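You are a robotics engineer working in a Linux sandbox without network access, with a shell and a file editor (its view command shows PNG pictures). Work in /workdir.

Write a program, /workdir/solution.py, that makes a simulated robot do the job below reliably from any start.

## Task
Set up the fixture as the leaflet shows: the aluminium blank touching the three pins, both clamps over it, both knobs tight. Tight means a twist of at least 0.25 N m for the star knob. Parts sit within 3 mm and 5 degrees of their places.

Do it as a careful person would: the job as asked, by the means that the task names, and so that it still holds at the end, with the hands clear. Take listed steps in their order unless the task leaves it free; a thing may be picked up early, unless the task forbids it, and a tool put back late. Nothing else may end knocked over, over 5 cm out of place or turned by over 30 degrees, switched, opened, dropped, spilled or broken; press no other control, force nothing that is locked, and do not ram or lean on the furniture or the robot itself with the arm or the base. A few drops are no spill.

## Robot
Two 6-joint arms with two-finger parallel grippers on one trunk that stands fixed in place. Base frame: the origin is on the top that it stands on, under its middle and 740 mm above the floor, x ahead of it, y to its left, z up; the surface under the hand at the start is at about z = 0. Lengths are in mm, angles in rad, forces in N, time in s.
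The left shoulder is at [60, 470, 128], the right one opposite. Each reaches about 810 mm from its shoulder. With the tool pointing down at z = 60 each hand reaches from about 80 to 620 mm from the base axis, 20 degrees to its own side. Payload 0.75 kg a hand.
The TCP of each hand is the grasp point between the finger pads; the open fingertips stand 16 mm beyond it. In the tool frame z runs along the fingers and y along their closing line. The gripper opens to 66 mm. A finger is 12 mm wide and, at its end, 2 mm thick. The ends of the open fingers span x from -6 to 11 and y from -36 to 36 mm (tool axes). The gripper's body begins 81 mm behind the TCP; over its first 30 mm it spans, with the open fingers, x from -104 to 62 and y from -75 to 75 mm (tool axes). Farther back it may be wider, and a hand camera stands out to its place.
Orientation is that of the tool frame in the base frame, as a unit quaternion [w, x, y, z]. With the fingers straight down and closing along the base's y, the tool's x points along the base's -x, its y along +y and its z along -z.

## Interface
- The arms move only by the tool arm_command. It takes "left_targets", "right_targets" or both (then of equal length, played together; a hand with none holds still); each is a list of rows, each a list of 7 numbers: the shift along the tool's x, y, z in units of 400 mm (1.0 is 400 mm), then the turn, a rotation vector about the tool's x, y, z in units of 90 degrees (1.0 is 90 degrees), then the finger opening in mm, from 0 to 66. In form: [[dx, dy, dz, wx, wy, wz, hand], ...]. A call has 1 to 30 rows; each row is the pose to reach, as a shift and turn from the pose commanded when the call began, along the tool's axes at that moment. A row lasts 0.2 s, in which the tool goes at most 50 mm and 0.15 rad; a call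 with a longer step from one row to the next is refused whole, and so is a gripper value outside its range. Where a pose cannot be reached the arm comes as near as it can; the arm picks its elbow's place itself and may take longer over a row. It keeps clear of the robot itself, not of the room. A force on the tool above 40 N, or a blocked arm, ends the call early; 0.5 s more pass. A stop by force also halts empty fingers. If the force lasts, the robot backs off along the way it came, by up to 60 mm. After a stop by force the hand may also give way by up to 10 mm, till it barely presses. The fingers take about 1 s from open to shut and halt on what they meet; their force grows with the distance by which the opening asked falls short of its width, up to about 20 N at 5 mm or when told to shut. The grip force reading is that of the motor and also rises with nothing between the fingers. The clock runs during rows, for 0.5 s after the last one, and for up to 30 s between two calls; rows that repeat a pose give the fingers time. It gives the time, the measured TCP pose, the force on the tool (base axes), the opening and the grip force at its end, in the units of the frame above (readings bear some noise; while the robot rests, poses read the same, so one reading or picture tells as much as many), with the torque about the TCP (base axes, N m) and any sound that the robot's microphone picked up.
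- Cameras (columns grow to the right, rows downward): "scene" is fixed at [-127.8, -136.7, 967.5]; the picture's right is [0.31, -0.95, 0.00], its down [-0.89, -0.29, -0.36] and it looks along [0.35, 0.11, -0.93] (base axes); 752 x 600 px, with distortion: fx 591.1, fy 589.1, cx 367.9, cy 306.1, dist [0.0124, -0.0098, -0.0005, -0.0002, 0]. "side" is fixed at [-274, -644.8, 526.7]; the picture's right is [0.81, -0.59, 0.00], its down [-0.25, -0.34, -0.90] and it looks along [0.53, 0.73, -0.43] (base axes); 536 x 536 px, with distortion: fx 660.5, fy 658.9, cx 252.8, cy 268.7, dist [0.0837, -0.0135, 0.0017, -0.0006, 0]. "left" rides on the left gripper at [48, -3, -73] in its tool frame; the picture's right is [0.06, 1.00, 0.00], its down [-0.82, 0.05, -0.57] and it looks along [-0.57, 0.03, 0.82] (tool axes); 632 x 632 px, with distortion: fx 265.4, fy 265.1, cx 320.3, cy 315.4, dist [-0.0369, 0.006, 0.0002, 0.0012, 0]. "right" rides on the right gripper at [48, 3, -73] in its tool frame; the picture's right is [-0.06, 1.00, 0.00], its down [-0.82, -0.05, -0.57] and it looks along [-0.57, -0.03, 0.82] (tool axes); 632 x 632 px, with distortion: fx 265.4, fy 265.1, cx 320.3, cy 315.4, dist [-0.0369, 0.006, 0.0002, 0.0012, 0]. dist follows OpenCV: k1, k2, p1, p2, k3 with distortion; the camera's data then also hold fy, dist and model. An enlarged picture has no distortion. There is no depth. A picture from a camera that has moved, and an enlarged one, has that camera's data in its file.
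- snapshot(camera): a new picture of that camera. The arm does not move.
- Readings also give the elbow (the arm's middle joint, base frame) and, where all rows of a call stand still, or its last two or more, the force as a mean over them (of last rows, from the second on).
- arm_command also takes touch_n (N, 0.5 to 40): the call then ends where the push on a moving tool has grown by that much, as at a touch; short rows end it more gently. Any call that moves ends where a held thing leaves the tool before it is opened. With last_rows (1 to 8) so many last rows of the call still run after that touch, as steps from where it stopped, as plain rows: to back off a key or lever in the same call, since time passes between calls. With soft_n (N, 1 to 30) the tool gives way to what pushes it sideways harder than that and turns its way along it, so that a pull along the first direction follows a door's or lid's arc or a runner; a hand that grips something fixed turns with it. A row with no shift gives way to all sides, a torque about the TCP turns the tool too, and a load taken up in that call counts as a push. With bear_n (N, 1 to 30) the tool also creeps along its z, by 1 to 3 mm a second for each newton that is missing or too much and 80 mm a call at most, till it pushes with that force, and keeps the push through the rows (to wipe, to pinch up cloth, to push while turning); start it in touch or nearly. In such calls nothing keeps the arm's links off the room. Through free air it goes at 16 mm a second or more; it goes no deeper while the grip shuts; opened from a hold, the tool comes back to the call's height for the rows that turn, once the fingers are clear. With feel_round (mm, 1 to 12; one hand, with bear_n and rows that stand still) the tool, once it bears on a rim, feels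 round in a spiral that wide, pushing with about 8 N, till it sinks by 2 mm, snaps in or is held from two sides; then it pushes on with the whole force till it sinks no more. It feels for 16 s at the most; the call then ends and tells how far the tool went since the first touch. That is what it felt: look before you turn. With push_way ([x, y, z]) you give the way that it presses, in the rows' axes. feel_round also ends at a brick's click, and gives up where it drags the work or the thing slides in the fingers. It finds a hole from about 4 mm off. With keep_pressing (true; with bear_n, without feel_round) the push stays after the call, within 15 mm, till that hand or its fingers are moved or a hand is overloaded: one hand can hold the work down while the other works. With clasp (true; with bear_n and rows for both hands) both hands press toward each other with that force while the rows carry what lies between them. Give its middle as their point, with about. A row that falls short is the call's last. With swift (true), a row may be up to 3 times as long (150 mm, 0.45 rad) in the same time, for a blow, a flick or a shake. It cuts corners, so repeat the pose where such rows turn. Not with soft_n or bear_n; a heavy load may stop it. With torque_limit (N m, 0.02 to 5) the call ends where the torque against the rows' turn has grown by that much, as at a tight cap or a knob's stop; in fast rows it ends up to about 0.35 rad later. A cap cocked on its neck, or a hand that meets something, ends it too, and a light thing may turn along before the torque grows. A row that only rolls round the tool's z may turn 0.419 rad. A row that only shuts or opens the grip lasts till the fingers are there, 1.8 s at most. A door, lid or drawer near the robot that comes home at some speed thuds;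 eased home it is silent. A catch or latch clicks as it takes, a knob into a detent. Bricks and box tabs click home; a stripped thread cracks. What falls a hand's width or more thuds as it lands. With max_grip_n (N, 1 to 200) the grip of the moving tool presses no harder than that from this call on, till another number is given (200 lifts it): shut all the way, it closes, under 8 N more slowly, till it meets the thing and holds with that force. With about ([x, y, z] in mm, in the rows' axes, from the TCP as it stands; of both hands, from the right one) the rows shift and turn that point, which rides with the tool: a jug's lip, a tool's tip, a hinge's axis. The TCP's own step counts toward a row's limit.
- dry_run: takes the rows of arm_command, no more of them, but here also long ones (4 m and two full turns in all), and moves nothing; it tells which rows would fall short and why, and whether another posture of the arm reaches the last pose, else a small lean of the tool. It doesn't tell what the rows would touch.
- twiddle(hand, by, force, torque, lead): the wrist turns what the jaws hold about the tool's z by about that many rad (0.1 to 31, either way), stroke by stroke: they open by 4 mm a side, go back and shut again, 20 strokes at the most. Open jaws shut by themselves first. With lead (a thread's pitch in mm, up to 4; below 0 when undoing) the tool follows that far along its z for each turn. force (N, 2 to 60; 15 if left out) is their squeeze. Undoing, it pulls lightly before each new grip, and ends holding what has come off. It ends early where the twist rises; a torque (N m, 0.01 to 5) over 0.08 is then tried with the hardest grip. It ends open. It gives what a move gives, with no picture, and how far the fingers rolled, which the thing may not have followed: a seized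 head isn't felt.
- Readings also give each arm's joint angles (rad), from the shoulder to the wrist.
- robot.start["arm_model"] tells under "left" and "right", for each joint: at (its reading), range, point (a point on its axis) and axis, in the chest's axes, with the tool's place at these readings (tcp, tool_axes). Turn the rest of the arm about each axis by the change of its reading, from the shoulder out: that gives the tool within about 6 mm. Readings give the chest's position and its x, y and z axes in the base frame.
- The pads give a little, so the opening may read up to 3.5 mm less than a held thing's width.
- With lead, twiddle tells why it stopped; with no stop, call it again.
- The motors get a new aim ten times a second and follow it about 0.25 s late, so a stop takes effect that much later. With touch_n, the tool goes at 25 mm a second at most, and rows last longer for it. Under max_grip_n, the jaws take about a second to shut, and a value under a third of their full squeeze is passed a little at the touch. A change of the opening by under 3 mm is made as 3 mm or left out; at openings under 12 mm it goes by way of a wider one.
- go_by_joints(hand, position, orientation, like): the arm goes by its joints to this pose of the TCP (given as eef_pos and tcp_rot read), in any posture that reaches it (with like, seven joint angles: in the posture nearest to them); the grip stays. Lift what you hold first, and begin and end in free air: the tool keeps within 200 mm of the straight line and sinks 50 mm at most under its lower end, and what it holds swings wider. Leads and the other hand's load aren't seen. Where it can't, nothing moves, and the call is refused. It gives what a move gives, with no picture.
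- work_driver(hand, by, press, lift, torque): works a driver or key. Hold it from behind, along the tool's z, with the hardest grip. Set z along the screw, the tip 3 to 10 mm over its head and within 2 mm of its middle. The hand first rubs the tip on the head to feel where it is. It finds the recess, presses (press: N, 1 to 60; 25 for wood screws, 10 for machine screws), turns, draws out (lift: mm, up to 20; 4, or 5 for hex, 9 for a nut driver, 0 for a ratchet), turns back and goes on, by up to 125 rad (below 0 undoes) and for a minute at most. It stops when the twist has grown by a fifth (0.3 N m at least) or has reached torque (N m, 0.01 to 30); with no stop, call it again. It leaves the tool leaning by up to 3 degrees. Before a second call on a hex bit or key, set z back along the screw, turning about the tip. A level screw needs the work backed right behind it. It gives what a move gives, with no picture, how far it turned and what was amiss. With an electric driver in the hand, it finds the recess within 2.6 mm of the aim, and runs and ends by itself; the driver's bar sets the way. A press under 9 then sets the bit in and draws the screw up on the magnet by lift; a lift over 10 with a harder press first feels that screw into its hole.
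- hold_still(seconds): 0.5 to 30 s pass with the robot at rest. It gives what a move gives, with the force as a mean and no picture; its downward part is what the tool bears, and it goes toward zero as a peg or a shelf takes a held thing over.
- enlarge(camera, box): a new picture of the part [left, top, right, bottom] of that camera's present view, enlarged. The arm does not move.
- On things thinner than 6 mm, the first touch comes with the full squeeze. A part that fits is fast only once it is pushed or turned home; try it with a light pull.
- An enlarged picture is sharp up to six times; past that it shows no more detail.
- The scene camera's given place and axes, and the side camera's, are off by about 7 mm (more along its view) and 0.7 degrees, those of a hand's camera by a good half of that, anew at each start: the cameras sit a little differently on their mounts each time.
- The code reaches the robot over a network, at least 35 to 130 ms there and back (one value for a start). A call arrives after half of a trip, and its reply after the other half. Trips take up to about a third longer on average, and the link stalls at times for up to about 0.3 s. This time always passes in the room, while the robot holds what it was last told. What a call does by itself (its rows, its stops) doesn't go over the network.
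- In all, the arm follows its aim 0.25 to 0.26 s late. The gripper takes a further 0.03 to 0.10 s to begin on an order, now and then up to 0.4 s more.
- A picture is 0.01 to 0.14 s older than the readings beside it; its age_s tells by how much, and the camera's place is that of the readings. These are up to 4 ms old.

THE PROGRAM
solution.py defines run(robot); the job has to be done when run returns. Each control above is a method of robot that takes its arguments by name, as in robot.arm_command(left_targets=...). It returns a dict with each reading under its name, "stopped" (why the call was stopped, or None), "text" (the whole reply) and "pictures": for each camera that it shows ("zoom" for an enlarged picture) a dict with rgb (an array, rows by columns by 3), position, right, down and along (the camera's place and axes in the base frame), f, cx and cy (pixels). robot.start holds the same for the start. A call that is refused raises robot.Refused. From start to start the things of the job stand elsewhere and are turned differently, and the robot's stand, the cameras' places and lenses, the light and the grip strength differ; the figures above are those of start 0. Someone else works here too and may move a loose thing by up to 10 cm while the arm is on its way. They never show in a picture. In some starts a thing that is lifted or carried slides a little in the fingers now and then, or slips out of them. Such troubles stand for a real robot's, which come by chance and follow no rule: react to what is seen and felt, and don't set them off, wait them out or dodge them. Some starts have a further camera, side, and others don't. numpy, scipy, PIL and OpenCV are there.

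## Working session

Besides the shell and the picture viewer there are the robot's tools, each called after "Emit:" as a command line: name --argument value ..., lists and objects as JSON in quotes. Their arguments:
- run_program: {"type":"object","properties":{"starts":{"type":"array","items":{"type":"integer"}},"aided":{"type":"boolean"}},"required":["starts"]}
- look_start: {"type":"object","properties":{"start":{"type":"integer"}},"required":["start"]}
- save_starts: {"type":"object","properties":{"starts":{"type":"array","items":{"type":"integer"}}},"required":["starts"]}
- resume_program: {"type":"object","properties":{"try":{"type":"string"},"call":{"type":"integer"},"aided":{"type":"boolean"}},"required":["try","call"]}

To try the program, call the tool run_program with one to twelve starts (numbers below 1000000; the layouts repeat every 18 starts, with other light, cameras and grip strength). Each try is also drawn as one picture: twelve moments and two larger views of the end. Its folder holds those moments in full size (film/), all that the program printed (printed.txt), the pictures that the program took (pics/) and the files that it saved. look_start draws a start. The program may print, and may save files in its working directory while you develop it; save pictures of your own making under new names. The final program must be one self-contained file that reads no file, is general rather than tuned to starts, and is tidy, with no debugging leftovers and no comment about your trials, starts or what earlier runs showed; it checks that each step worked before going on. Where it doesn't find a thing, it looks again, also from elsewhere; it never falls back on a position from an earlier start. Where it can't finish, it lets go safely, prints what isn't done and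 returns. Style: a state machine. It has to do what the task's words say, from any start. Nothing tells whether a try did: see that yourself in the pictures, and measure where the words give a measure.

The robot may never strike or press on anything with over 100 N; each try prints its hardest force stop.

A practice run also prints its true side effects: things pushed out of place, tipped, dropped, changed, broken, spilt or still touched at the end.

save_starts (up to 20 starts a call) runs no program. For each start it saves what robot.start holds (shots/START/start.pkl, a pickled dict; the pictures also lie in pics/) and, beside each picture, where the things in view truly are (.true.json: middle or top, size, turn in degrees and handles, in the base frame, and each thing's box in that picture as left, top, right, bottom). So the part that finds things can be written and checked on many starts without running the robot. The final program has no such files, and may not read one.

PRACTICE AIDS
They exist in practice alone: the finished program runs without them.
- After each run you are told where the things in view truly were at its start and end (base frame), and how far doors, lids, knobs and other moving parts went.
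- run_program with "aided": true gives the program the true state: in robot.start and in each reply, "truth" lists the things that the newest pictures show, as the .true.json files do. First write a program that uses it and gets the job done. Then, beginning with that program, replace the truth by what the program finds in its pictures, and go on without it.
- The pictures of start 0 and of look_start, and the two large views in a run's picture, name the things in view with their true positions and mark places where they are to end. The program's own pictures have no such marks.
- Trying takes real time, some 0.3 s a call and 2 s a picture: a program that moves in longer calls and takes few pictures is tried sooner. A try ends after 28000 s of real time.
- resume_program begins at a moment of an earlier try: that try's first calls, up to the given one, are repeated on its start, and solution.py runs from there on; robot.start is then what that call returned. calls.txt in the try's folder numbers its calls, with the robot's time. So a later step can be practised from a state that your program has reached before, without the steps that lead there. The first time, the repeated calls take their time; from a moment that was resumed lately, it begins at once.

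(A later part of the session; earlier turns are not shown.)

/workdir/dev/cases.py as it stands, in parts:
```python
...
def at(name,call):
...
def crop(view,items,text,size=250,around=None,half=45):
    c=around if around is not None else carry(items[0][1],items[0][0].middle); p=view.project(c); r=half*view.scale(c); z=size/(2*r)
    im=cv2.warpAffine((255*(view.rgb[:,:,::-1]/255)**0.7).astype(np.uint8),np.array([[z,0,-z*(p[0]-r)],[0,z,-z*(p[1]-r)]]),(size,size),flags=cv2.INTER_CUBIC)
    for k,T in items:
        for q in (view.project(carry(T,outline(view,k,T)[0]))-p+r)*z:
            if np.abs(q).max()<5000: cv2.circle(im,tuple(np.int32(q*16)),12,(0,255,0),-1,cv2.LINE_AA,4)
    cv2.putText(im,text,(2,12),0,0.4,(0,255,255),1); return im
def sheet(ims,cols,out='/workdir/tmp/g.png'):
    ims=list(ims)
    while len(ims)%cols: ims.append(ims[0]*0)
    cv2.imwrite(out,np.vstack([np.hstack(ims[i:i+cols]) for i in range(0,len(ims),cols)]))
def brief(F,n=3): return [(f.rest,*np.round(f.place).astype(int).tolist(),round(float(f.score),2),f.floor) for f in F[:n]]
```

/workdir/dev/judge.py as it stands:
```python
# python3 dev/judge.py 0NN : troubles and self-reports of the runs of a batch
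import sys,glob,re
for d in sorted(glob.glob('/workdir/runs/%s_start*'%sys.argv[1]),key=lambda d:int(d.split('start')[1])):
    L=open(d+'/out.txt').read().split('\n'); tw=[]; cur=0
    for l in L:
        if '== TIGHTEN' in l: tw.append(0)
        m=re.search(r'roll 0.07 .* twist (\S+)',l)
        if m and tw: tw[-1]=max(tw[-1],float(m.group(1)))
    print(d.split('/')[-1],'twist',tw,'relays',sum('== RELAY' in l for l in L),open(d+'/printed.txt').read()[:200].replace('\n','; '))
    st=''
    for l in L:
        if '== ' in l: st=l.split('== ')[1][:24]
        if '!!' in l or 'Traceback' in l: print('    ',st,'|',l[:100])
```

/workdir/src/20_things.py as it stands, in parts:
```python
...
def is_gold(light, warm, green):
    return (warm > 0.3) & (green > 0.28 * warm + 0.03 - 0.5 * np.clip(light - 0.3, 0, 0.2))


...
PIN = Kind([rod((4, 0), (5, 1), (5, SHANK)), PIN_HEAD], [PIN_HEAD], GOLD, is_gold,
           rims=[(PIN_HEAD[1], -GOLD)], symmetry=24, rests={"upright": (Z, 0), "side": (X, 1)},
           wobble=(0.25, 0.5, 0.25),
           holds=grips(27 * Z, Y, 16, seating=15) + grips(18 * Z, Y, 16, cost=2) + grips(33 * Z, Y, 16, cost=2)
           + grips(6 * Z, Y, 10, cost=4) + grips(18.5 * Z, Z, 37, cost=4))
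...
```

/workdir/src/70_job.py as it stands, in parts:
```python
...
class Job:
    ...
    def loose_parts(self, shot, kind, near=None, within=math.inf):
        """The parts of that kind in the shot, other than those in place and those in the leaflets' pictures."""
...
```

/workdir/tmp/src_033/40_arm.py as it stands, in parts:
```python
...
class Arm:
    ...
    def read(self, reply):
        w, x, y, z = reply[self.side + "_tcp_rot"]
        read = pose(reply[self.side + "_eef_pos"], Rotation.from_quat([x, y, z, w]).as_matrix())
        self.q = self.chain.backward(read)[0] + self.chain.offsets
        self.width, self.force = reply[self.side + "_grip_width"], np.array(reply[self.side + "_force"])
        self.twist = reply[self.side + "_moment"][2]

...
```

Emit:
run_program --starts '[341,335,342,343,344,345,346,347,348,349]'

```text
start 341: the program ran to its end; ended at 928 s after 565 calls; force stops 0; side effects: none; picture: runs/034_start341/film.png
truly, at the start (base frame, mm): fixture plate middle [288.0, -50.0, 32.0], turned -90.0 degrees; locating pin middle [162.0, 184.0, 19.0], turned -141.0 degrees; locating pin middle [116.0, -58.0, 19.0], turned 74.0 degrees; locating pin middle [451.0, -89.0, 19.0], turned -87.0 degrees; aluminium blank middle [367.0, 172.0, 10.0], turned 118.0 degrees; strap clamp middle [146.0, -130.0, 7.0], turned 107.0 degrees; strap clamp middle [400.0, -295.0, 7.0], turned 82.0 degrees; star knob middle [361.0, -200.0, 11.0], turned -55.0 degrees; star knob middle [58.0, -281.0, 11.0], turned -156.0 degrees; pin rack middle [248.0, 160.0, 9.0], turned -90.0 degrees; clamp rest middle [275.0, -245.0, 14.0], turned -90.0 degrees; fixture leaflet middle [601.0, 42.0, 133.0], turned -90.0 degrees; flanged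 bush middle [248.0, 380.0, 11.0], turned -90.0 degrees; brass thumb nut middle [328.0, 380.0, 8.0], turned -90.0 degrees
truly, at the end (base frame, mm): fixture plate middle [288.0, -50.0, 32.0], turned -90.0 degrees; locating pin middle [303.0, 25.0, 22.0], turned -11.0 degrees; locating pin middle [333.0, -65.0, 22.0], turned -4.0 degrees; locating pin middle [333.0, -5.0, 22.0], turned 148.0 degrees; aluminium blank middle [299.0, -36.0, 26.0], turned -90.0 degrees; strap clamp middle [304.0, -114.0, 32.0], turned -2.0 degrees; strap clamp middle [254.0, -34.0, 32.0], turned -90.0 degrees; star knob middle [243.0, -35.0, 59.0], turned -13.0 degrees; star knob middle [303.0, -125.0, 59.0], turned -14.0 degrees; steel roller middle [268.0, 461.0, 20.0], turned -90.0 degrees; steel roller middle [268.0, 497.0, 20.0], turned -90.0 degrees; steel roller middle [228.0, 461.0, 20.0], turned -90.0 degrees; steel roller middle [228.0, 497.0, 20.0], turned -90.0 degrees; steel roller middle [268.0, 533.0, 20.0], turned -90.0 degrees; steel roller middle [228.0, 533.0, 20.0], turned -90.0 degrees; brass thumb nut middle [338.0, 445.0, 8.0], turned -90.0 degrees

start 335: the program ran to its end; ended at 883 s after 577 calls; force stops 0; side effects: none; picture: runs/034_start335/film.png
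truly, at the start (base frame, mm): fixture plate middle [288.0, 50.0, 32.0], turned -90.0 degrees; locating pin middle [378.0, 221.0, 19.0], turned 102.0 degrees; locating pin middle [320.0, 190.0, 19.0], turned -100.0 degrees; locating pin middle [161.0, 93.0, 19.0], turned -1.0 degrees; aluminium blank middle [416.0, 343.0, 10.0], turned -131.0 degrees; strap clamp middle [445.0, 66.0, 7.0], turned -178.0 degrees; strap clamp middle [297.0, -346.0, 7.0], turned -146.0 degrees; star knob middle [382.0, -188.0, 11.0], turned -15.0 degrees; star knob middle [449.0, -12.0, 11.0], turned -42.0 degrees; clamp rest middle [275.0, -145.0, 14.0], turned -90.0 degrees; pin rack middle [248.0, 260.0, 9.0], turned -90.0 degrees; fixture leaflet middle [628.0, 25.0, 133.0], turned -90.0 degrees; brass thumb nut middle [328.0, 480.0, 8.0], turned -90.0 degrees; flanged bush middle [248.0, 480.0, 11.0], turned -90.0 degrees
truly, at the end (base frame, mm): fixture plate middle [287.0, 49.0, 32.0], turned -89.0 degrees; locating pin middle [333.0, 35.0, 22.0], turned 152.0 degrees; locating pin middle [332.0, 95.0, 22.0], turned -1.0 degrees; locating pin middle [302.0, 125.0, 22.0], turned 79.0 degrees; aluminium blank middle [298.0, 63.0, 26.0], turned -89.0 degrees; strap clamp middle [253.0, 65.0, 32.0], turned -90.0 degrees; strap clamp middle [304.0, -14.0, 32.0], turned 0.0 degrees; star knob middle [242.0, 64.0, 59.0], turned 40.0 degrees; star knob middle [303.0, -25.0, 59.0], turned -134.0 degrees; flanged bush middle [248.0, 480.0, 11.0], turned -90.0 degrees; steel roller middle [268.0, 561.0, 20.0], turned -90.0 degrees; brass thumb nut middle [328.0, 480.0, 8.0], turned -90.0 degrees; steel roller middle [228.0, 561.0, 20.0], turned -90.0 degrees; brass thumb nut middle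 [338.0, 545.0, 8.0], turned -90.0 degrees; steel roller middle [268.0, 597.0, 20.0], turned -90.0 degrees; steel roller middle [228.0, 597.0, 20.0], turned -90.0 degrees

start 342: the program ran to its end; ended at 1018 s after 639 calls; force stops 0; side effects: none; picture: runs/034_start342/film.png
truly, at the start (base frame, mm): fixture plate middle [238.0, 61.0, 32.0], turned -34.0 degrees; locating pin middle [200.0, 271.0, 19.0], turned 104.0 degrees; locating pin middle [485.0, 237.0, 19.0], turned 165.0 degrees; locating pin middle [440.0, 218.0, 19.0], turned 159.0 degrees; aluminium blank middle [423.0, 89.0, 10.0], turned -107.0 degrees; strap clamp middle [402.0, -211.0, 7.0], turned 86.0 degrees; strap clamp middle [128.0, -132.0, 7.0], turned -67.0 degrees; star knob middle [453.0, -90.0, 11.0], turned -30.0 degrees; star knob middle [320.0, -271.0, 11.0], turned 33.0 degrees; clamp rest middle [275.0, -145.0, 14.0], turned -90.0 degrees; pin rack middle [248.0, 260.0, 9.0], turned -90.0 degrees; fixture leaflet middle [608.0, 18.0, 133.0], turned -90.0 degrees; brass thumb nut middle [328.0, 480.0, 8.0], turned -90.0 degrees; flanged bush middle [248.0, 480.0, 11.0], turned -90.0 degrees
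truly, at the end (base frame, mm): fixture plate middle [238.0, 58.0, 32.0], turned -35.0 degrees; locating pin middle [276.0, 86.0, 22.0], turned -69.0 degrees; locating pin middle [227.0, 121.0, 22.0], turned -92.0 degrees; locating pin middle [185.0, 114.0, 22.0], turned 66.0 degrees; aluminium blank middle [233.0, 75.0, 26.0], turned 144.0 degrees; strap clamp middle [206.0, 39.0, 32.0], turned -36.0 degrees; strap clamp middle [298.0, 33.0, 32.0], turned 55.0 degrees; star knob middle [307.0, 27.0, 59.0], turned -125.0 degrees; star knob middle [199.0, 30.0, 59.0], turned 44.0 degrees; flanged bush middle [248.0, 480.0, 11.0], turned -90.0 degrees; brass thumb nut middle [328.0, 480.0, 8.0], turned -90.0 degrees; steel roller middle [268.0, 597.0, 20.0], turned -90.0 degrees; steel roller middle [228.0, 597.0, 20.0], turned -90.0 degrees; steel roller middle [268.0, 633.0, 20.0], turned -90.0 degrees; brass thumb nut middle [338.0, 610.0, 8.0], turned -90.0 degrees; roller board middle [248.0, 615.0, 8.0], turned -90.0 degrees

start 343: the program ran to its end; ended at 942 s after 629 calls; force stops 0; side effects: none; picture: runs/034_start343/film.png
truly, at the start (base frame, mm): fixture plate middle [238.0, 50.0, 32.0], turned -90.0 degrees; locating pin middle [121.0, 142.0, 19.0], turned -77.0 degrees; locating pin middle [383.0, 184.0, 19.0], turned 31.0 degrees; locating pin middle [254.0, 272.0, 19.0], turned 102.0 degrees; aluminium blank middle [357.0, 336.0, 10.0], turned 129.0 degrees; strap clamp middle [361.0, -160.0, 7.0], turned 88.0 degrees; strap clamp middle [84.0, 44.0, 7.0], turned 134.0 degrees; star knob middle [414.0, -56.0, 11.0], turned -101.0 degrees; star knob middle [328.0, -104.0, 11.0], turned 167.0 degrees; clamp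 rest middle [225.0, -145.0, 14.0], turned -90.0 degrees; fixture leaflet middle [561.0, 124.0, 133.0], turned -86.0 degrees; brass thumb nut middle [278.0, 480.0, 8.0], turned -90.0 degrees; pin rack middle [198.0, 260.0, 9.0], turned -90.0 degrees; flanged bush middle [198.0, 480.0, 11.0], turned -90.0 degrees; brass thumb nut middle [288.0, 545.0, 8.0], turned -90.0 degrees; steel roller middle [218.0, 561.0, 20.0], turned -90.0 degrees
truly, at the end (base frame, mm): fixture plate middle [238.0, 50.0, 32.0], turned -90.0 degrees; locating pin middle [253.0, 125.0, 22.0], turned 13.0 degrees; locating pin middle [283.0, 35.0, 22.0], turned 113.0 degrees; locating pin middle [283.0, 95.0, 22.0], turned 125.0 degrees; aluminium blank middle [249.0, 63.0, 26.0], turned -90.0 degrees; strap clamp middle [204.0, 65.0, 32.0], turned -90.0 degrees; strap clamp middle [253.0, -15.0, 32.0], turned 0.0 degrees; star knob middle [253.0, -25.0, 59.0], turned 17.0 degrees; star knob middle [193.0, 65.0, 59.0], turned -176.0 degrees; brass thumb nut middle [278.0, 480.0, 8.0], turned -90.0 degrees; flanged bush middle [198.0, 480.0, 11.0], turned -90.0 degrees; brass thumb nut middle [288.0, 545.0, 8.0], turned -90.0 degrees; steel roller middle [218.0, 561.0, 20.0], turned -90.0 degrees; steel roller middle [178.0, 561.0, 20.0], turned -90.0 degrees; steel roller middle [218.0, 597.0, 20.0], turned -90.0 degrees; brass thumb nut middle [288.0, 610.0, 8.0], turned -90.0 degrees

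start 344: the program ran to its end; ended at 1029 s after 665 calls; force stops 0; side effects: none; picture: runs/034_start344/film.png
truly, at the start (base frame, mm): fixture plate middle [370.0, -39.0, 32.0], turned 104.0 degrees; locating pin middle [172.0, 156.0, 19.0], turned 101.0 degrees; locating pin middle [132.0, 25.0, 19.0], turned -175.0 degrees; locating pin middle [118.0, 244.0, 19.0], turned 41.0 degrees; aluminium blank middle [341.0, 185.0, 10.0], turned 76.0 degrees; strap clamp middle [122.0, -92.0, 7.0], turned -177.0 degrees; strap clamp middle [87.0, -173.0, 7.0], turned 68.0 degrees; star knob middle [221.0, -49.0, 11.0], turned -100.0 degrees; star knob middle [405.0, -383.0, 11.0], turned 38.0 degrees; clamp rest middle [275.0, -245.0, 14.0], turned -90.0 degrees; pin rack middle [248.0, 160.0, 9.0], turned -90.0 degrees; fixture leaflet middle [601.0, 30.0, 133.0], turned -96.0 degrees; flanged bush middle [248.0, 380.0, 11.0], turned -90.0 degrees; brass thumb nut middle [328.0, 380.0, 8.0], turned -90.0 degrees
truly, at the end (base frame, mm): fixture plate middle [370.0, -39.0, 32.0], turned 104.0 degrees; locating pin middle [374.0, -116.0, 22.0], turned -41.0 degrees; locating pin middle [337.0, -94.0, 22.0], turned 83.0 degrees; locating pin middle [322.0, -36.0, 22.0], turned -46.0 degrees; aluminium blank middle [362.0, -55.0, 26.0], turned 104.0 degrees; strap clamp middle [406.0, -46.0, 32.0], turned 104.0 degrees; strap clamp middle [339.0, 18.0, 32.0], turned -166.0 degrees; star knob middle [417.0, -43.0, 59.0], turned -168.0 degrees; star knob middle [337.0, 30.0, 59.0], turned 40.0 degrees; steel roller middle [268.0, 461.0, 20.0], turned -90.0 degrees; steel roller middle [268.0, 497.0, 20.0], turned -90.0 degrees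; steel roller middle [228.0, 461.0, 20.0], turned -90.0 degrees; steel roller middle [228.0, 497.0, 20.0], turned -90.0 degrees; steel roller middle [268.0, 533.0, 20.0], turned -90.0 degrees; steel roller middle [228.0, 533.0, 20.0], turned -90.0 degrees; steel roller middle [268.0, 569.0, 20.0], turned -90.0 degrees

start 345: the program ran to its end; ended at 516 s after 243 calls; force stops 0; side effects: none; picture: runs/034_start345/film.png
truly, at the start (base frame, mm): fixture plate middle [243.0, -62.0, 32.0], turned -174.0 degrees; locating pin middle [297.0, 112.0, 19.0], turned -20.0 degrees; locating pin middle [192.0, 145.0, 19.0], turned -39.0 degrees; locating pin middle [309.0, 54.0, 19.0], turned -157.0 degrees; aluminium blank middle [397.0, 159.0, 10.0], turned 77.0 degrees; strap clamp middle [361.0, -275.0, 7.0], turned 68.0 degrees; strap clamp middle [154.0, -223.0, 12.0], turned 77.0 degrees; star knob middle [432.0, -95.0, 11.0], turned 104.0 degrees; star knob middle [441.0, -211.0, 11.0], turned -84.0 degrees; pin rack middle [248.0, 160.0, 9.0], turned -90.0 degrees; clamp rest middle [201.0, -233.0, 14.0], turned -116.0 degrees; fixture leaflet middle [591.0, -137.0, 133.0], turned -86.0 degrees; brass thumb nut middle [328.0, 380.0, 8.0], turned -90.0 degrees; flanged bush middle [248.0, 380.0, 11.0], turned -90.0 degrees; brass thumb nut middle [338.0, 445.0, 8.0], turned -90.0 degrees; steel roller middle [268.0, 461.0, 20.0], turned -90.0 degrees
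truly, at the end (base frame, mm): fixture plate middle [243.0, -62.0, 32.0], turned -174.0 degrees; locating pin middle [233.0, -108.0, 22.0], turned 81.0 degrees; locating pin middle [192.0, 145.0, 19.0], turned -39.0 degrees; locating pin middle [292.0, -102.0, 22.0], turned -112.0 degrees; aluminium blank middle [397.0, 159.0, 10.0], turned 77.0 degrees; strap clamp middle [361.0, -275.0, 7.0], turned 68.0 degrees; strap clamp middle [154.0, -223.0, 12.0], turned 77.0 degrees; star knob middle [432.0, -95.0, 11.0], turned 104.0 degrees; star knob middle [441.0, -211.0, 11.0], turned -84.0 degrees; steel roller middle [268.0, 461.0, 20.0], turned -90.0 degrees; steel roller middle [268.0, 497.0, 20.0], turned -90.0 degrees; steel roller middle [228.0, 461.0, 20.0], turned -90.0 degrees; steel roller middle [228.0, 497.0, 20.0], turned -90.0 degrees; steel roller middle [268.0, 533.0, 20.0], turned -90.0 degrees; steel roller middle [228.0, 533.0, 20.0], turned -90.0 degrees; steel roller middle [268.0, 569.0, 20.0], turned -90.0 degrees
Not done: pin in B1 (the part is not where it was)
Not done: blank against the pins
Not done: clamp on D3
Not done: clamp on B6
Not done: knob tight on D3
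Not done: knob tight on B6

start 346: the program ran to its end; ended at 954 s after 597 calls; force stops 0; side effects: none; picture: runs/034_start346/film.png
truly, at the start (base frame, mm): fixture plate middle [317.0, -2.0, 32.0], turned -19.0 degrees; locating pin middle [148.0, 183.0, 19.0], turned 11.0 degrees; locating pin middle [150.0, -9.0, 19.0], turned -97.0 degrees; locating pin middle [134.0, 108.0, 19.0], turned -15.0 degrees; aluminium blank middle [368.0, 261.0, 10.0], turned -130.0 degrees; strap clamp middle [123.0, -86.0, 7.0], turned -162.0 degrees; strap clamp middle [185.0, -353.0, 7.0], turned 164.0 degrees; star knob middle [302.0, -292.0, 11.0], turned 158.0 degrees; star knob middle [394.0, -162.0, 11.0], turned -80.0 degrees; clamp rest middle [275.0, -195.0, 14.0], turned -90.0 degrees; fixture leaflet middle [571.0, -7.0, 133.0], turned -87.0 degrees; pin rack middle [248.0, 210.0, 9.0], turned -90.0 degrees; brass thumb nut middle [328.0, 430.0, 8.0], turned -90.0 degrees; flanged bush middle [248.0, 430.0, 11.0], turned -90.0 degrees
truly, at the end (base frame, mm): fixture plate middle [317.0, -2.0, 32.0], turned -19.0 degrees; locating pin middle [250.0, 36.0, 22.0], turned -142.0 degrees; locating pin middle [289.0, 55.0, 22.0], turned -142.0 degrees; locating pin middle [346.0, 36.0, 22.0], turned 15.0 degrees; aluminium blank middle [308.0, 13.0, 26.0], turned 161.0 degrees; strap clamp middle [382.0, -9.0, 32.0], turned 71.0 degrees; strap clamp middle [292.0, -29.0, 32.0], turned -20.0 degrees; star knob middle [288.0, -40.0, 59.0], turned -32.0 degrees; star knob middle [393.0, -12.0, 59.0], turned -154.0 degrees; steel roller middle [268.0, 511.0, 20.0], turned -90.0 degrees; steel roller middle [228.0, 511.0, 20.0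], turned -90.0 degrees; steel roller middle [268.0, 547.0, 20.0], turned -90.0 degrees; flanged bush middle [248.0, 430.0, 11.0], turned -90.0 degrees; steel roller middle [228.0, 547.0, 20.0], turned -90.0 degrees; brass thumb nut middle [338.0, 495.0, 8.0], turned -90.0 degrees; brass thumb nut middle [328.0, 430.0, 8.0], turned -90.0 degrees

start 347: the program ran to its end; ended at 900 s after 560 calls; force stops 0; side effects: none; picture: runs/034_start347/film.png
truly, at the start (base frame, mm): fixture plate middle [223.0, -57.0, 32.0], turned -43.0 degrees; locating pin middle [250.0, 237.0, 19.0], turned -115.0 degrees; locating pin middle [259.0, 142.0, 19.0], turned 137.0 degrees; locating pin middle [279.0, 200.0, 19.0], turned 8.0 degrees; aluminium blank middle [365.0, 181.0, 10.0], turned -168.0 degrees; strap clamp middle [371.0, -401.0, 7.0], turned -2.0 degrees; strap clamp middle [149.0, -274.0, 11.0], turned -113.0 degrees; star knob middle [404.0, -187.0, 11.0], turned 103.0 degrees; star knob middle [357.0, -274.0, 11.0], turned 17.0 degrees; pin rack middle [198.0, 160.0, 9.0], turned -90.0 degrees; fixture leaflet middle [573.0, -18.0, 133.0], turned -93.0 degrees; clamp rest middle [225.0, -245.0, 14.0], turned -90.0 degrees; brass thumb nut middle [278.0, 380.0, 8.0], turned -90.0 degrees; flanged bush middle [198.0, 380.0, 11.0], turned -90.0 degrees; brass thumb nut middle [288.0, 445.0, 8.0], turned -90.0 degrees
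truly, at the end (base frame, mm): fixture plate middle [223.0, -57.0, 32.0], turned -43.0 degrees; locating pin middle [178.0, 5.0, 22.0], turned 59.0 degrees; locating pin middle [221.0, 7.0, 22.0], turned -176.0 degrees; locating pin middle [265.0, -34.0, 22.0], turned 59.0 degrees; aluminium blank middle [221.0, -39.0, 26.0], turned -42.0 degrees; strap clamp middle [189.0, -71.0, 32.0], turned -43.0 degrees; strap clamp middle [281.0, -89.0, 32.0], turned 47.0 degrees; star knob middle [181.0, -80.0, 59.0], turned 99.0 degrees; star knob middle [288.0, -97.0, 59.0], turned -84.0 degrees; steel roller middle [218.0, 461.0, 20.0], turned -90.0 degrees; steel roller middle [218.0, 497.0, 20.0], turned -90.0 degrees; brass thumb nut middle [288.0, 445.0, 8.0], turned -90.0 degrees; brass thumb nut middle [288.0, 510.0, 8.0], turned -90.0 degrees; steel roller middle [218.0, 533.0, 20.0], turned -90.0 degrees; steel roller middle [178.0, 461.0, 20.0], turned -90.0 degrees; steel roller middle [178.0, 497.0, 20.0], turned -90.0 degrees

start 348: the program ran to its end; ended at 930 s after 610 calls; force stops 0; side effects: none; picture: runs/034_start348/film.png
truly, at the start (base frame, mm): fixture plate middle [288.0, 50.0, 32.0], turned -90.0 degrees; locating pin middle [306.0, 363.0, 19.0], turned -41.0 degrees; locating pin middle [127.0, 125.0, 19.0], turned 119.0 degrees; locating pin middle [134.0, -57.0, 19.0], turned 60.0 degrees; aluminium blank middle [468.0, 321.0, 10.0], turned -8.0 degrees; strap clamp middle [415.0, 10.0, 7.0], turned 123.0 degrees; strap clamp middle [418.0, -195.0, 7.0], turned -3.0 degrees; star knob middle [334.0, 198.0, 11.0], turned 177.0 degrees; star knob middle [423.0, -106.0, 11.0], turned 5.0 degrees; clamp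 rest middle [275.0, -145.0, 14.0], turned -90.0 degrees; pin rack middle [248.0, 260.0, 9.0], turned -90.0 degrees; fixture leaflet middle [598.0, 20.0, 133.0], turned -90.0 degrees; brass thumb nut middle [328.0, 480.0, 8.0], turned -90.0 degrees; flanged bush middle [248.0, 480.0, 11.0], turned -90.0 degrees; brass thumb nut middle [338.0, 545.0, 8.0], turned -90.0 degrees
truly, at the end (base frame, mm): fixture plate middle [288.0, 50.0, 32.0], turned -90.0 degrees; locating pin middle [303.0, 125.0, 22.0], turned 11.0 degrees; locating pin middle [333.0, 35.0, 22.0], turned -139.0 degrees; locating pin middle [333.0, 95.0, 22.0], turned 107.0 degrees; aluminium blank middle [299.0, 63.0, 26.0], turned 90.0 degrees; strap clamp middle [254.0, 65.0, 32.0], turned -90.0 degrees; strap clamp middle [303.0, -13.0, 32.0], turned 0.0 degrees; star knob middle [303.0, -25.0, 59.0], turned 164.0 degrees; star knob middle [243.0, 65.0, 59.0], turned 22.0 degrees; flanged bush middle [248.0, 480.0, 11.0], turned -90.0 degrees; brass thumb nut middle [328.0, 480.0, 8.0], turned -90.0 degrees; steel roller middle [268.0, 561.0, 20.0], turned -90.0 degrees; steel roller middle [228.0, 561.0, 20.0], turned -90.0 degrees; brass thumb nut middle [338.0, 545.0, 8.0], turned -90.0 degrees; steel roller middle [228.0, 597.0, 20.0], turned -90.0 degrees; brass thumb nut middle [338.0, 610.0, 8.0], turned -90.0 degrees

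start 349: the program ran to its end; ended at 1158 s after 765 calls; force stops 0; side effects: none; picture: runs/034_start349/film.png
truly, at the start (base frame, mm): fixture plate middle [363.0, 76.0, 32.0], turned 170.0 degrees; locating pin middle [190.0, 314.0, 19.0], turned -108.0 degrees; locating pin middle [433.0, 224.0, 19.0], turned -82.0 degrees; locating pin middle [421.0, 274.0, 19.0], turned 108.0 degrees; aluminium blank middle [338.0, 290.0, 10.0], turned -63.0 degrees; strap clamp middle [135.0, 129.0, 7.0], turned 174.0 degrees; strap clamp middle [346.0, -177.0, 12.0], turned -89.0 degrees; star knob middle [323.0, -211.0, 11.0], turned -179.0 degrees; star knob middle [369.0, -268.0, 11.0], turned -158.0 degrees; clamp rest middle [362.0, -109.0, 14.0], turned -75.0 degrees; pin rack middle [248.0, 260.0, 9.0], turned -90.0 degrees; fixture leaflet middle [623.0, -2.0, 133.0], turned -92.0 degrees; brass thumb nut middle [328.0, 480.0, 8.0], turned -90.0 degrees; flanged bush middle [248.0, 480.0, 11.0], turned -90.0 degrees; brass thumb nut middle [338.0, 545.0, 8.0], turned -90.0 degrees
truly, at the end (base frame, mm): fixture plate middle [363.0, 76.0, 32.0], turned 169.0 degrees; locating pin middle [434.0, 47.0, 22.0], turned -113.0 degrees; locating pin middle [340.0, 34.0, 22.0], turned -163.0 degrees; locating pin middle [399.0, 23.0, 22.0], turned 1.0 degrees; aluminium blank middle [374.0, 62.0, 26.0], turned -11.0 degrees; strap clamp middle [384.0, 106.0, 32.0], turned 170.0 degrees; strap clamp middle [298.0, 72.0, 32.0], turned -101.0 degrees; star knob middle [287.0, 75.0, 59.0], turned 123.0 degrees; star knob middle [386.0, 117.0, 59.0], turned -114.0 degrees; flanged bush middle [248.0, 480.0, 11.0], turned -90.0 degrees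; brass thumb nut middle [328.0, 480.0, 8.0], turned -90.0 degrees; steel roller middle [268.0, 561.0, 20.0], turned -90.0 degrees; steel roller middle [228.0, 561.0, 20.0], turned -90.0 degrees; brass thumb nut middle [338.0, 545.0, 8.0], turned -90.0 degrees; steel roller middle [268.0, 597.0, 20.0], turned -90.0 degrees; steel roller middle [228.0, 597.0, 20.0], turned -90.0 degrees
```

```bash
cd /workdir && python3 dev/judge.py 034 | cut -c1-170; sed -n '/== LOCATE pin in B1/,$p' runs/034_start345/out.txt | cut -c1-200 | grep -v 'RECOVER\|NEXT' | head -70; cat src/52_parts.py
```

```text
034_start335 twist [0.77, 0.56] relays 0 
     GRASP blank against the  | [186] !! Trouble the part is not where it was
034_start341 twist [0.5, 0.89] relays 0 
034_start342 twist [0.61, 0.57] relays 1 
034_start343 twist [0.54, 0.65] relays 1 
034_start344 twist [0.74, 0.55] relays 1 
034_start345 twist [] relays 0 Not done: pin in B1 (the part is not where it was); Not done: blank against the pins; Not done: clamp on D3; Not done: clamp on B6; Not don
     GRASP pin in B1 left t=2 | [178] !! Trouble the part is not where it was
034_start346 twist [0.51, 0.78] relays 1 
034_start347 twist [0.61, 0.86] relays 0 
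034_start348 twist [0.69, 0.6] relays 0 
034_start349 twist [0.64, 0.53] relays 4 
     GRASP blank against the  | [194] !! Trouble the fingers did not close on the part
     SEAT blank against the p | [222] !! Stopped stopped in row 13 (left hand): the held thing left the tool; the commanded pose is 
[146] == LOCATE pin in B1 left t=236
[150]  parts pin [('upright', 196, 143, 23, 0.95, 0.0)]
[150] == GRASP pin in B1 left t=242
[151]  plan left direct w 16 o 38 c 0 tilt 17 at [197.1 143.4  36.1] q [ 1.3  0.1  2.2  0.3  0.8 -1.4] effort 0.5
[154]  parts pin [('side', 207, 141, 8, 0.65, 0.0)]
[154] == GRASP pin in B1 left t=250
[156]  put down (array([150. , 170.1,  31.2]), array([ 0.7,  0. , -0.7]))
[156]  plan left relay w 16 o 38 c 0 tilt 44 at [201.1 142.1  21.6] q [ 1.5  0.2  2.3  1.1  0.9 -2.3] effort 3.5
[159]  parts pin [('upright', 198, 142, 25, 0.84, 0.0), ('side', 195, 142, 25, 0.61, 19.0), ('side', 205, 141, 16, 0.59, 0.0)]
[159] == GRASP pin in B1 left t=257
[160]  plan left direct w 16 o 38 c 0 tilt 15 at [198.8 142.1  37.3] q [ 1.3  0.1  2.1  0.3  0.9 -1.5] effort 0.4
[163]  parts pin [('side', 203, 144, 14, 0.65, 0.0)]
[163] == GRASP pin in B1 left t=266
[165]  put down (array([165.8, 140. ,  36.9]), array([-0.7,  0. , -0.7]))
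[165]  plan left relay w 16 o 38 c 0 tilt 40 at [191.5 142.7  19.6] q [1.5 0.3 2.1 0.8 1.  0.9] effort 2.5
[169]  parts pin [('upright', 197, 142, 25, 0.95, 0.0)]
[169] == GRASP pin in B1 left t=278
[170]  plan left direct w 16 o 38 c 0 tilt 17 at [198.1 142.3  37.5] q [ 1.3  0.1  2.2  0.3  0.8 -1.4] effort 0.5
[173]  parts pin [('side', 207, 141, 8, 0.65, 0.0)]
[173] == GRASP pin in B1 left t=290
[175]  put down (array([130. , 170.1,  31.2]), array([ 0.7,  0. , -0.7]))
[175]  plan left relay w 16 o 38 c 0 tilt 44 at [201.2 142.2  21.6] q [ 1.5  0.2  2.3  1.1  0.9 -2.3] effort 3.5
[178]  parts pin [('side', 205, 142, 16, 0.49, 0.0), ('side', 206, 141, 14, 0.46, 0.0)]
[178] !! Trouble the part is not where it was
[180] == LOCATE pin in B1 left t=301
[184]  parts pin [('upright', 196, 144, 24, 0.85, 0.0)]
[184] == GRASP pin in B1 left t=307
[185]  plan left direct w 16 o 38 c 0 tilt 15 at [196.9 143.2  36.4] q [ 1.3  0.1  2.1  0.3  0.9 -1.3] effort 0.4
[188]  parts pin [('side', 207, 141, 8, 0.66, 0.0)]
[188] == GRASP pin in B1 left t=316
[190]  put down (array([163.3, 140. ,  35.5]), array([-0.9,  0. , -0.5]))
[190]  plan left relay w 16 o 38 c 0 tilt 29 at [196.3 143.5  19.4] q [1.4 0.2 2.2 0.7 0.8 1.3] effort 1.6
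[193]  parts pin [('upright', 197, 142, 24, 0.94, 0.0)]
[193] == GRASP pin in B1 left t=327
[194]  plan left direct w 16 o 38 c 0 tilt 14 at [198.3 142.   36.6] q [ 1.3  0.1  2.1  0.2  0.9 -1.4] effort 0.4
[197]  parts pin [('side', 206, 143, 9, 0.64, 0.0)]
[197] == GRASP pin in B1 left t=342
[199]  put down (array([163.3, 140. ,  35.5]), array([-0.9,  0. , -0.5]))
[199]  plan left relay w 16 o 38 c 0 tilt 30 at [196.1 142.5  19.4] q [1.4 0.2 2.1 0.6 0.9 1.1] effort 1.6
[202]  parts pin [('upright', 197, 142, 24, 0.94, 0.0)]
[202] == GRASP pin in B1 left t=355
[203]  plan left direct w 16 o 38 c 0 tilt 14 at [198.  142.6  36.9] q [ 1.3  0.1  2.1  0.3  0.9 -1.5] effort 0.4
[206]  parts pin [('side', 207, 143, 8, 0.66, 0.0)]
[206] == GRASP pin in B1 left t=376
[208]  put down (array([163.3, 140. ,  35.5]), array([-0.9,  0. , -0.5]))
[208]  plan left relay w 16 o 38 c 0 tilt 29 at [196.1 142.9  19.4] q [1.4 0.2 2.2 0.7 0.9 1.2] effort 1.4
[211]  parts pin [('upright', 196, 142, 24, 0.94, 0.0)]
[211] == GRASP pin in B1 left t=390
[212]  plan left direct w 16 o 38 c 0 tilt 13 at [198.  142.6  36.8] q [ 1.3  0.1  2.1  0.2  0.9 -1.4] effort 0.4
[215]  parts pin [('side', 206, 143, 8, 0.66, 0.0)]
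[215] == GRASP pin in B1 left t=409
[217]  put down (array([163.3, 140. ,  35.5]), array([-0.9,  0. , -0.5]))
[217]  plan left relay w 16 o 38 c 0 tilt 29 at [195.9 143.2  19.4] q [1.4 0.2 2.2 0.7 0.9 1.2] effort 1.4
[220]  parts pin [('upright', 196, 142, 24, 0.95, 0.0)]
[220] == GRASP pin in B1 left t=424
[221]  plan left direct w 16 o 38 c 0 tilt 13 at [198.  142.4  36.8] q [ 1.3  0.1  2.1  0.2  0.9 -1.5] effort 0.3
[225]  parts pin [('side', 206, 144, 9, 0.63, 0.0)]
[225] == GRASP pin in B1 left t=448
[227]  put down (array([163.3, 140. ,  35.5]), array([-0.9,  0. , -0.5]))
[227]  plan left relay w 16 o 38 c 0 tilt 30 at [196.  142.5  19.3] q [1.4 0.2 2.1 0.6 1.  1.1] effort 1.6
[231]  parts pin [('upright', 197, 142, 24, 0.94, 0.0)]
[231] == GRASP pin in B1 left t=468
[232]  plan left direct w 16 o 38 c 0 tilt 14 at [198.  142.7  37.1] q [ 1.3  0.1  2.1  0.2  0.9 -1.5] effort 0.4
[235]  parts pin [('side', 207, 143, 8, 0.65, 0.0)]
[235] == GRASP pin in B1 left t=491
[237]  put down (array([163.3, 140. ,  35.5]), array([-0.9,  0. , -0.5]))
[237]  plan left relay w 16 o 38 c 0 tilt 30 at [196.1 143.   19.4] q [1.4 0.2 2.2 0.7 0.9 1.2] effort 1.4
[240]  parts pin [('upright', 197, 142, 24, 0.94, 0.0)]
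[240] == GRASP pin in B1 left t=506
[240] == GIVE_UP pin in B1 left t=506
# ---------------------------------------------------------------- finding the parts

WORK_AREA = np.array([[-20, -560], [620, 560]])
LEDGE = 19.0                                        # about the height of the rack and of the blank
PLAIN = 0.62                                        # the score of a part that is seen well from close by
ON_FLOOR = spread(10, 1.5, 1.5, 12)                 # what is unknown of a part that lies as its rest has it,
PROPPED = spread(10, 8, 15, 12)                     # and of one that may lie on something else


class Find:
    """A part as it was seen: how it rests, where, on what height, and how well it matched."""

    def __init__(self, kind, rest, T, floor, score):
        self.kind, self.rest, self.pose, self.floor, self.score = kind, rest, T, floor, score
        self.place = carry(T, kind.middle)


class Blob:
    """A patch of a part's colour, in a window of the picture. The `unsure` pixels may or may not belong to it."""

    def __init__(self, view, kind, mask, unsure):
        self.view, self.kind, self.middle = view, kind, np.array([columns.mean(), rows.mean()])
        self.scale = view.scale(view.ground(self.middle, 15))
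        margin = math.ceil(kind.radius * self.scale) + 4
        self.corner = np.array([columns.min(), rows.min()]) - margin
        window = np.s_[rows.min():rows.max() + 2 * margin + 1, columns.min():columns.max() + 2 * margin + 1]
        self.mask, self.open = np.pad(mask, margin)[window], np.pad((view.hidden == 0) & ~unsure, margin)[window]
        self.tones = np.stack([np.pad(tone, margin)[window] for tone in view.tones], -1)
        gap = cv2.distanceTransform((~self.mask).astype(np.uint8), cv2.DIST_L2, 3)
        rim = self.open & (gap > 3) & (gap < 3 + 4 * self.scale)
        self.alone = is_table(*self.tones[rim].T).sum() > 0.8 * rim.sum()
        self.mirrors = kind is KNOB or kind is PIN and not self.alone       # its flanks look like the ground

    def cover(self, solid, T):
        """The silhouette in the window, less the half pixel all round that painting adds."""
        pixels = self.view.project(carry(T, solid.corners)) - self.corner - 0.5
        faces = solid is self.kind.body or not self.mirrors or solid.normals @ T[2, :3] > 0.3
        painted = solid.paint(np.zeros(self.mask.shape, np.uint8), pixels, self.view.eye(T), faces)
        return cv2.erode(painted, np.ones((2, 2), np.uint8)) > 0

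    def centred(self, T):
        """T, shifted along the floor till the part's silhouette has its middle on the blob's."""
        for _ in range(2):
            rows, columns = np.nonzero(self.cover(self.kind.shown, T) & self.open)
            if len(rows):
                z, middle = carry(T, self.kind.middle)[2], self.corner + [columns.mean(), rows.mean()]
                T = shifted(T, self.view.ground(self.middle, z) - self.view.ground(middle, z))
        return T

    def match(self, T):
        """How well the part at T accounts for the blob, and the rest of its body for what else is there."""
        whole, body = self.cover(self.kind.shown, T), self.cover(self.kind.body, T)
        shown, rest = whole & self.open, body & ~whole & self.open
        core = shown & (cv2.erode(whole.astype(np.uint8), disc(CELL)) > 0)
        score = (shown & self.mask).sum() / max((core | self.mask & (whole | ~body)).sum(), 1)
        around = self.open & ~body & ~self.mask
        if rest.any() and around.any():
            light, warm, _ = (self.tones[rest] - np.median(self.tones[around], 0)).T
            score -= 0.5 * ((abs(warm) < 0.1) & (abs(light) < 0.5)).sum() / body.sum()
        return score * (shown.sum() / max(whole.sum(), 1)) ** 0.25

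    def bored(self):
        """Whether there is a dark hole in the blob."""
        hull = cv2.convexHull(np.argwhere(self.mask)[:, ::-1].astype(np.int32))
        inner = cv2.erode(cv2.fillConvexPoly(np.zeros(self.mask.shape, np.uint8), hull, 1), np.ones((5, 5), np.uint8))
        light = self.tones[inner > 0][:, 0]
        return len(light) > 0 and (light < min(np.median(light) - 0.9, -1.3)).mean() > 0.015

    def refine(self, rest, T, sigma, floor):
        """Fits the part to its edges. Not lying upright, or not on the floor, counts against it."""
        kind = self.kind
        seen = fit(self.view, kind, T, sigma, (5, 3, 1.5, 0.8, 0.5), pivot=kind.middle)
        gap = carry(seen.pose, kind.body.corners)[:, 2].min() - floor
        oddness = (0.03 * min(kind.turnovers[rest], 1) + 0.05 * (sigma is PROPPED)
                   + 0.03 * max(-gap - 2.5, 0) + 0.006 * max(gap - 2.5, 0) + 0.02 * max(gap - 20, 0))
        return Find(kind, rest, seen.pose, floor, self.match(seen.pose) * (0.6 + 0.4 * seen.score) - oddness)

    def best_on(self, floor, rests, sigmas):
        """The likeliest way for the part to lie at that height."""
        kind, guesses = self.kind, []
        x, y, _ = self.view.ground(self.middle, floor + 15)
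        for rest in rests:
            period = 360 // len(kind.spins) if abs(kind.rests[rest][2, 2]) > 0.999 else 360
            poses = [self.centred(level(x, y, floor, yaw * DEG) @ kind.rests[rest]) for yaw in range(0, period, 15)]
            matches = np.array([self.match(T) for T in poses])
            peaks = matches * (matches >= np.roll(matches, 1)) * (matches >= np.roll(matches, -1))
            guesses += [(matches[k], rest, poses[k]) for k in {*np.argsort(-matches)[:2], *np.argsort(-peaks)[:2]}]
        best = max(match for match, _, _ in guesses)
        return max((self.refine(rest, T, sigma, floor) for match, rest, T in guesses if match > best - 0.15
                    for sigma in sigmas), key=lambda find: find.score)

    def identify(self, floor, former):
        """The likeliest way for the part to lie: on the floor, on or against something, in a hole, or as before."""
        kind = self.kind
        sigmas = [ON_FLOOR] if self.alone and kind is not KNOB else [ON_FLOOR, PROPPED]
        finds = [self.best_on(floor, kind.rests, sigmas)]
        if former is not None:
            finds.append(self.refine(former.rest, self.centred(former.pose), PROPPED, former.floor))
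        if not self.alone and finds[0].score > 0.2:
            finds.append(self.best_on(floor + LEDGE, kind.rests, [ON_FLOOR]))
            if kind is PIN and floor > 0:
                finds.append(self.best_on(floor - SHANK, ["upright"], [ON_FLOOR]))
        return max(finds, key=lambda find: find.score - 0.03 * (find.floor != floor))


def find_parts(view, kind, floor, wanted, former=None, split=False):
    """The parts of that kind in the view, the plainest first.

    `floor` tells the height under a place, `wanted` whether to look there, and `former` how the part was last
    seen. With `split`, patches are cut apart where their lightness steps, to tell a part from like things beside it.
    """
    square = np.ones((3, 3), np.uint8)
    mask = (kind.shade(*view.tones) & (view.hidden == 0)).astype(np.uint8)
    whole = mask = cv2.morphologyEx(cv2.morphologyEx(mask, cv2.MORPH_OPEN, square), cv2.MORPH_CLOSE, square)
    if split:
        steps = cv2.morphologyEx(cv2.GaussianBlur(view.tones[0], (0, 0), 0.8), cv2.MORPH_GRADIENT, square)
        mask = cv2.morphologyEx(whole * (steps < 0.12), cv2.MORPH_OPEN, square)
    unsure = split & (whole > 0) | (kind is KNOB) & is_gold(*view.tones)         # a knob's hub is of brass
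    usual = np.prod(np.sort(np.ptp(kind.shown.corners, axis=0))[1:])
    count, labels, stats, middles = cv2.connectedComponentsWithStats(mask)
    finds = []
    for k in range(1, count):
        place = view.ground(middles[k], 15)
        if 0.25 < stats[k, cv2.CC_STAT_AREA] / view.scale(place) ** 2 / usual < 2.2 and wanted(place):
            patch = cv2.dilate((labels == k).astype(np.uint8), square, iterations=2 * split) & whole
            outlines = cv2.findContours(patch, cv2.RETR_EXTERNAL, cv2.CHAIN_APPROX_NONE)[0]
            outlines = [cv2.convexHull(np.concatenate(outlines))] if kind is PIN else outlines
            filled = cv2.drawContours(np.zeros_like(mask), outlines, -1, 1, cv2.FILLED) > 0
            blob = Blob(view, kind, filled & (view.hidden == 0), unsure & ~filled)
            if not (kind is PIN and blob.bored() or kind is KNOB and split and not blob.bored()):
                finds.append(blob.identify(floor(place), former))
    return sorted(finds, key=lambda find: -find.score)


def knob_face(view, kind, T):
    """The edges of the knob's upper face, which is lighter than its flanks."""
    loops = [(star(0.5, 21.5), LIGHT)] if T[2, 2] > 0 else [(star(0.5, 10.5)[::-1], LIGHT), (ring(10, 0)[::-1], GOLD)]
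    return joined([(*along_loop(loop, 1.0), colour) for loop, colour in loops])


def knob_on_plate(view, plate, wanted):
    """The likeliest knob on the plate, whose shade it shares. Any dark spot but a hole is tried as its bore."""
    def around(spot, rest, yaw):
        T = level(0, 0, PLATE_HEIGHT, yaw * DEG) @ KNOB.rests[rest]
        mouth = carry(T, KNOB_HEIGHT * Z * (rest != "back"))
        return shifted(T, view.ground(view.project(np.r_[spot, PLATE_HEIGHT]), mouth[2]) - mouth)

    finds = []
    for spot in hole_spots(view):
        T = around(spot, "back", 0)
        if on_plate(plate, T[:3, 3]) and wanted(T[:3, 3]) and length(carry(plate, HOLES)[:, :2] - spot).min() > 4:
            hub_up = coloured_share(view, KNOB, T, is_gold) > 0.15
            for rest in ["back"] if hub_up else ["upright", "on one lobe", "on two lobes"]:
                starts = [around(spot, rest, yaw) for yaw in range(0, 360 if "lobe" in rest else 60, 15)]
                sightings = [fit(view, KNOB, start, spread(1.5, 1, 2, 8), (2, 1, 0.5), KNOB.middle, knob_face)
                             for start in starts if abs(unit(view.eye(start))[2]) > 0.5]
                finds += [Find(KNOB, rest, seen.pose, PLATE_HEIGHT, seen.matched() / 70) for seen in sightings]
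    return sorted(finds, key=lambda find: -find.score)[:1]


def overlap(view, kind, T):
    """How well the part's silhouette matches the pixels of its shade, in and close round it."""
    shown = view.silhouette(kind.shown, T)
    near = (cv2.dilate(shown, disc(10 * view.scale(T[:3, 3]))) > 0) & (view.hidden == 0)
    shown, shaded = shown[near] > 0, kind.shade(*view.tones)[near]
    return (shown & shaded).sum() / max((shown | shaded).sum(), 1)


def coloured_share(view, kind, T, shade):
    """The share of the part's silhouette that has that shade; NaN if hardly any of it shows."""
    shown = (cv2.erode(view.silhouette(kind.shown, T), np.ones((5, 5), np.uint8)) > 0) & (view.hidden == 0)
    return shade(*view.tones)[shown].mean() if shown.sum() > 30 else math.nan
```

```bash
cd /workdir && cat > tmp/s10.py <<'EOF'
exec(open('/workdir/dev/cases.py').read())
ims=[]
run='034_start345'
for call in (150,154,159,163,178,188,193,197):
    J,s,v=at(run,call); F=J.loose_parts(s,PIN,v['near'],v['within']); print(call,brief(F))
    view=s.view(); ims.append(crop(view,[(PIN,F[0].pose)],str(call),size=440,around=np.array([197,142,20.]),half=40))
    m=(is_gold(*view.tones)&(view.hidden==0)); view.rgb=view.rgb*0.5+127*m[...,None]
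    ims.append(crop(view,[],str(call),size=440,around=np.array([197,142,20.]),half=40))
sheet(ims,4)
EOF
python3 tmp/s10.py
```

```text
150 [('upright', 196, 143, 23, 0.95, 0.0)]
154 [('side', 207, 141, 8, 0.65, 0.0)]
159 [('upright', 198, 142, 25, 0.84, 0.0), ('side', 195, 142, 25, 0.61, 19.0), ('side', 205, 141, 16, 0.59, 0.0)]
163 [('side', 203, 144, 14, 0.65, 0.0)]
178 [('side', 205, 142, 16, 0.49, 0.0), ('side', 206, 141, 14, 0.46, 0.0)]
188 [('side', 207, 141, 8, 0.66, 0.0)]
193 [('upright', 197, 142, 24, 0.94, 0.0)]
197 [('side', 206, 143, 9, 0.64, 0.0)]
```

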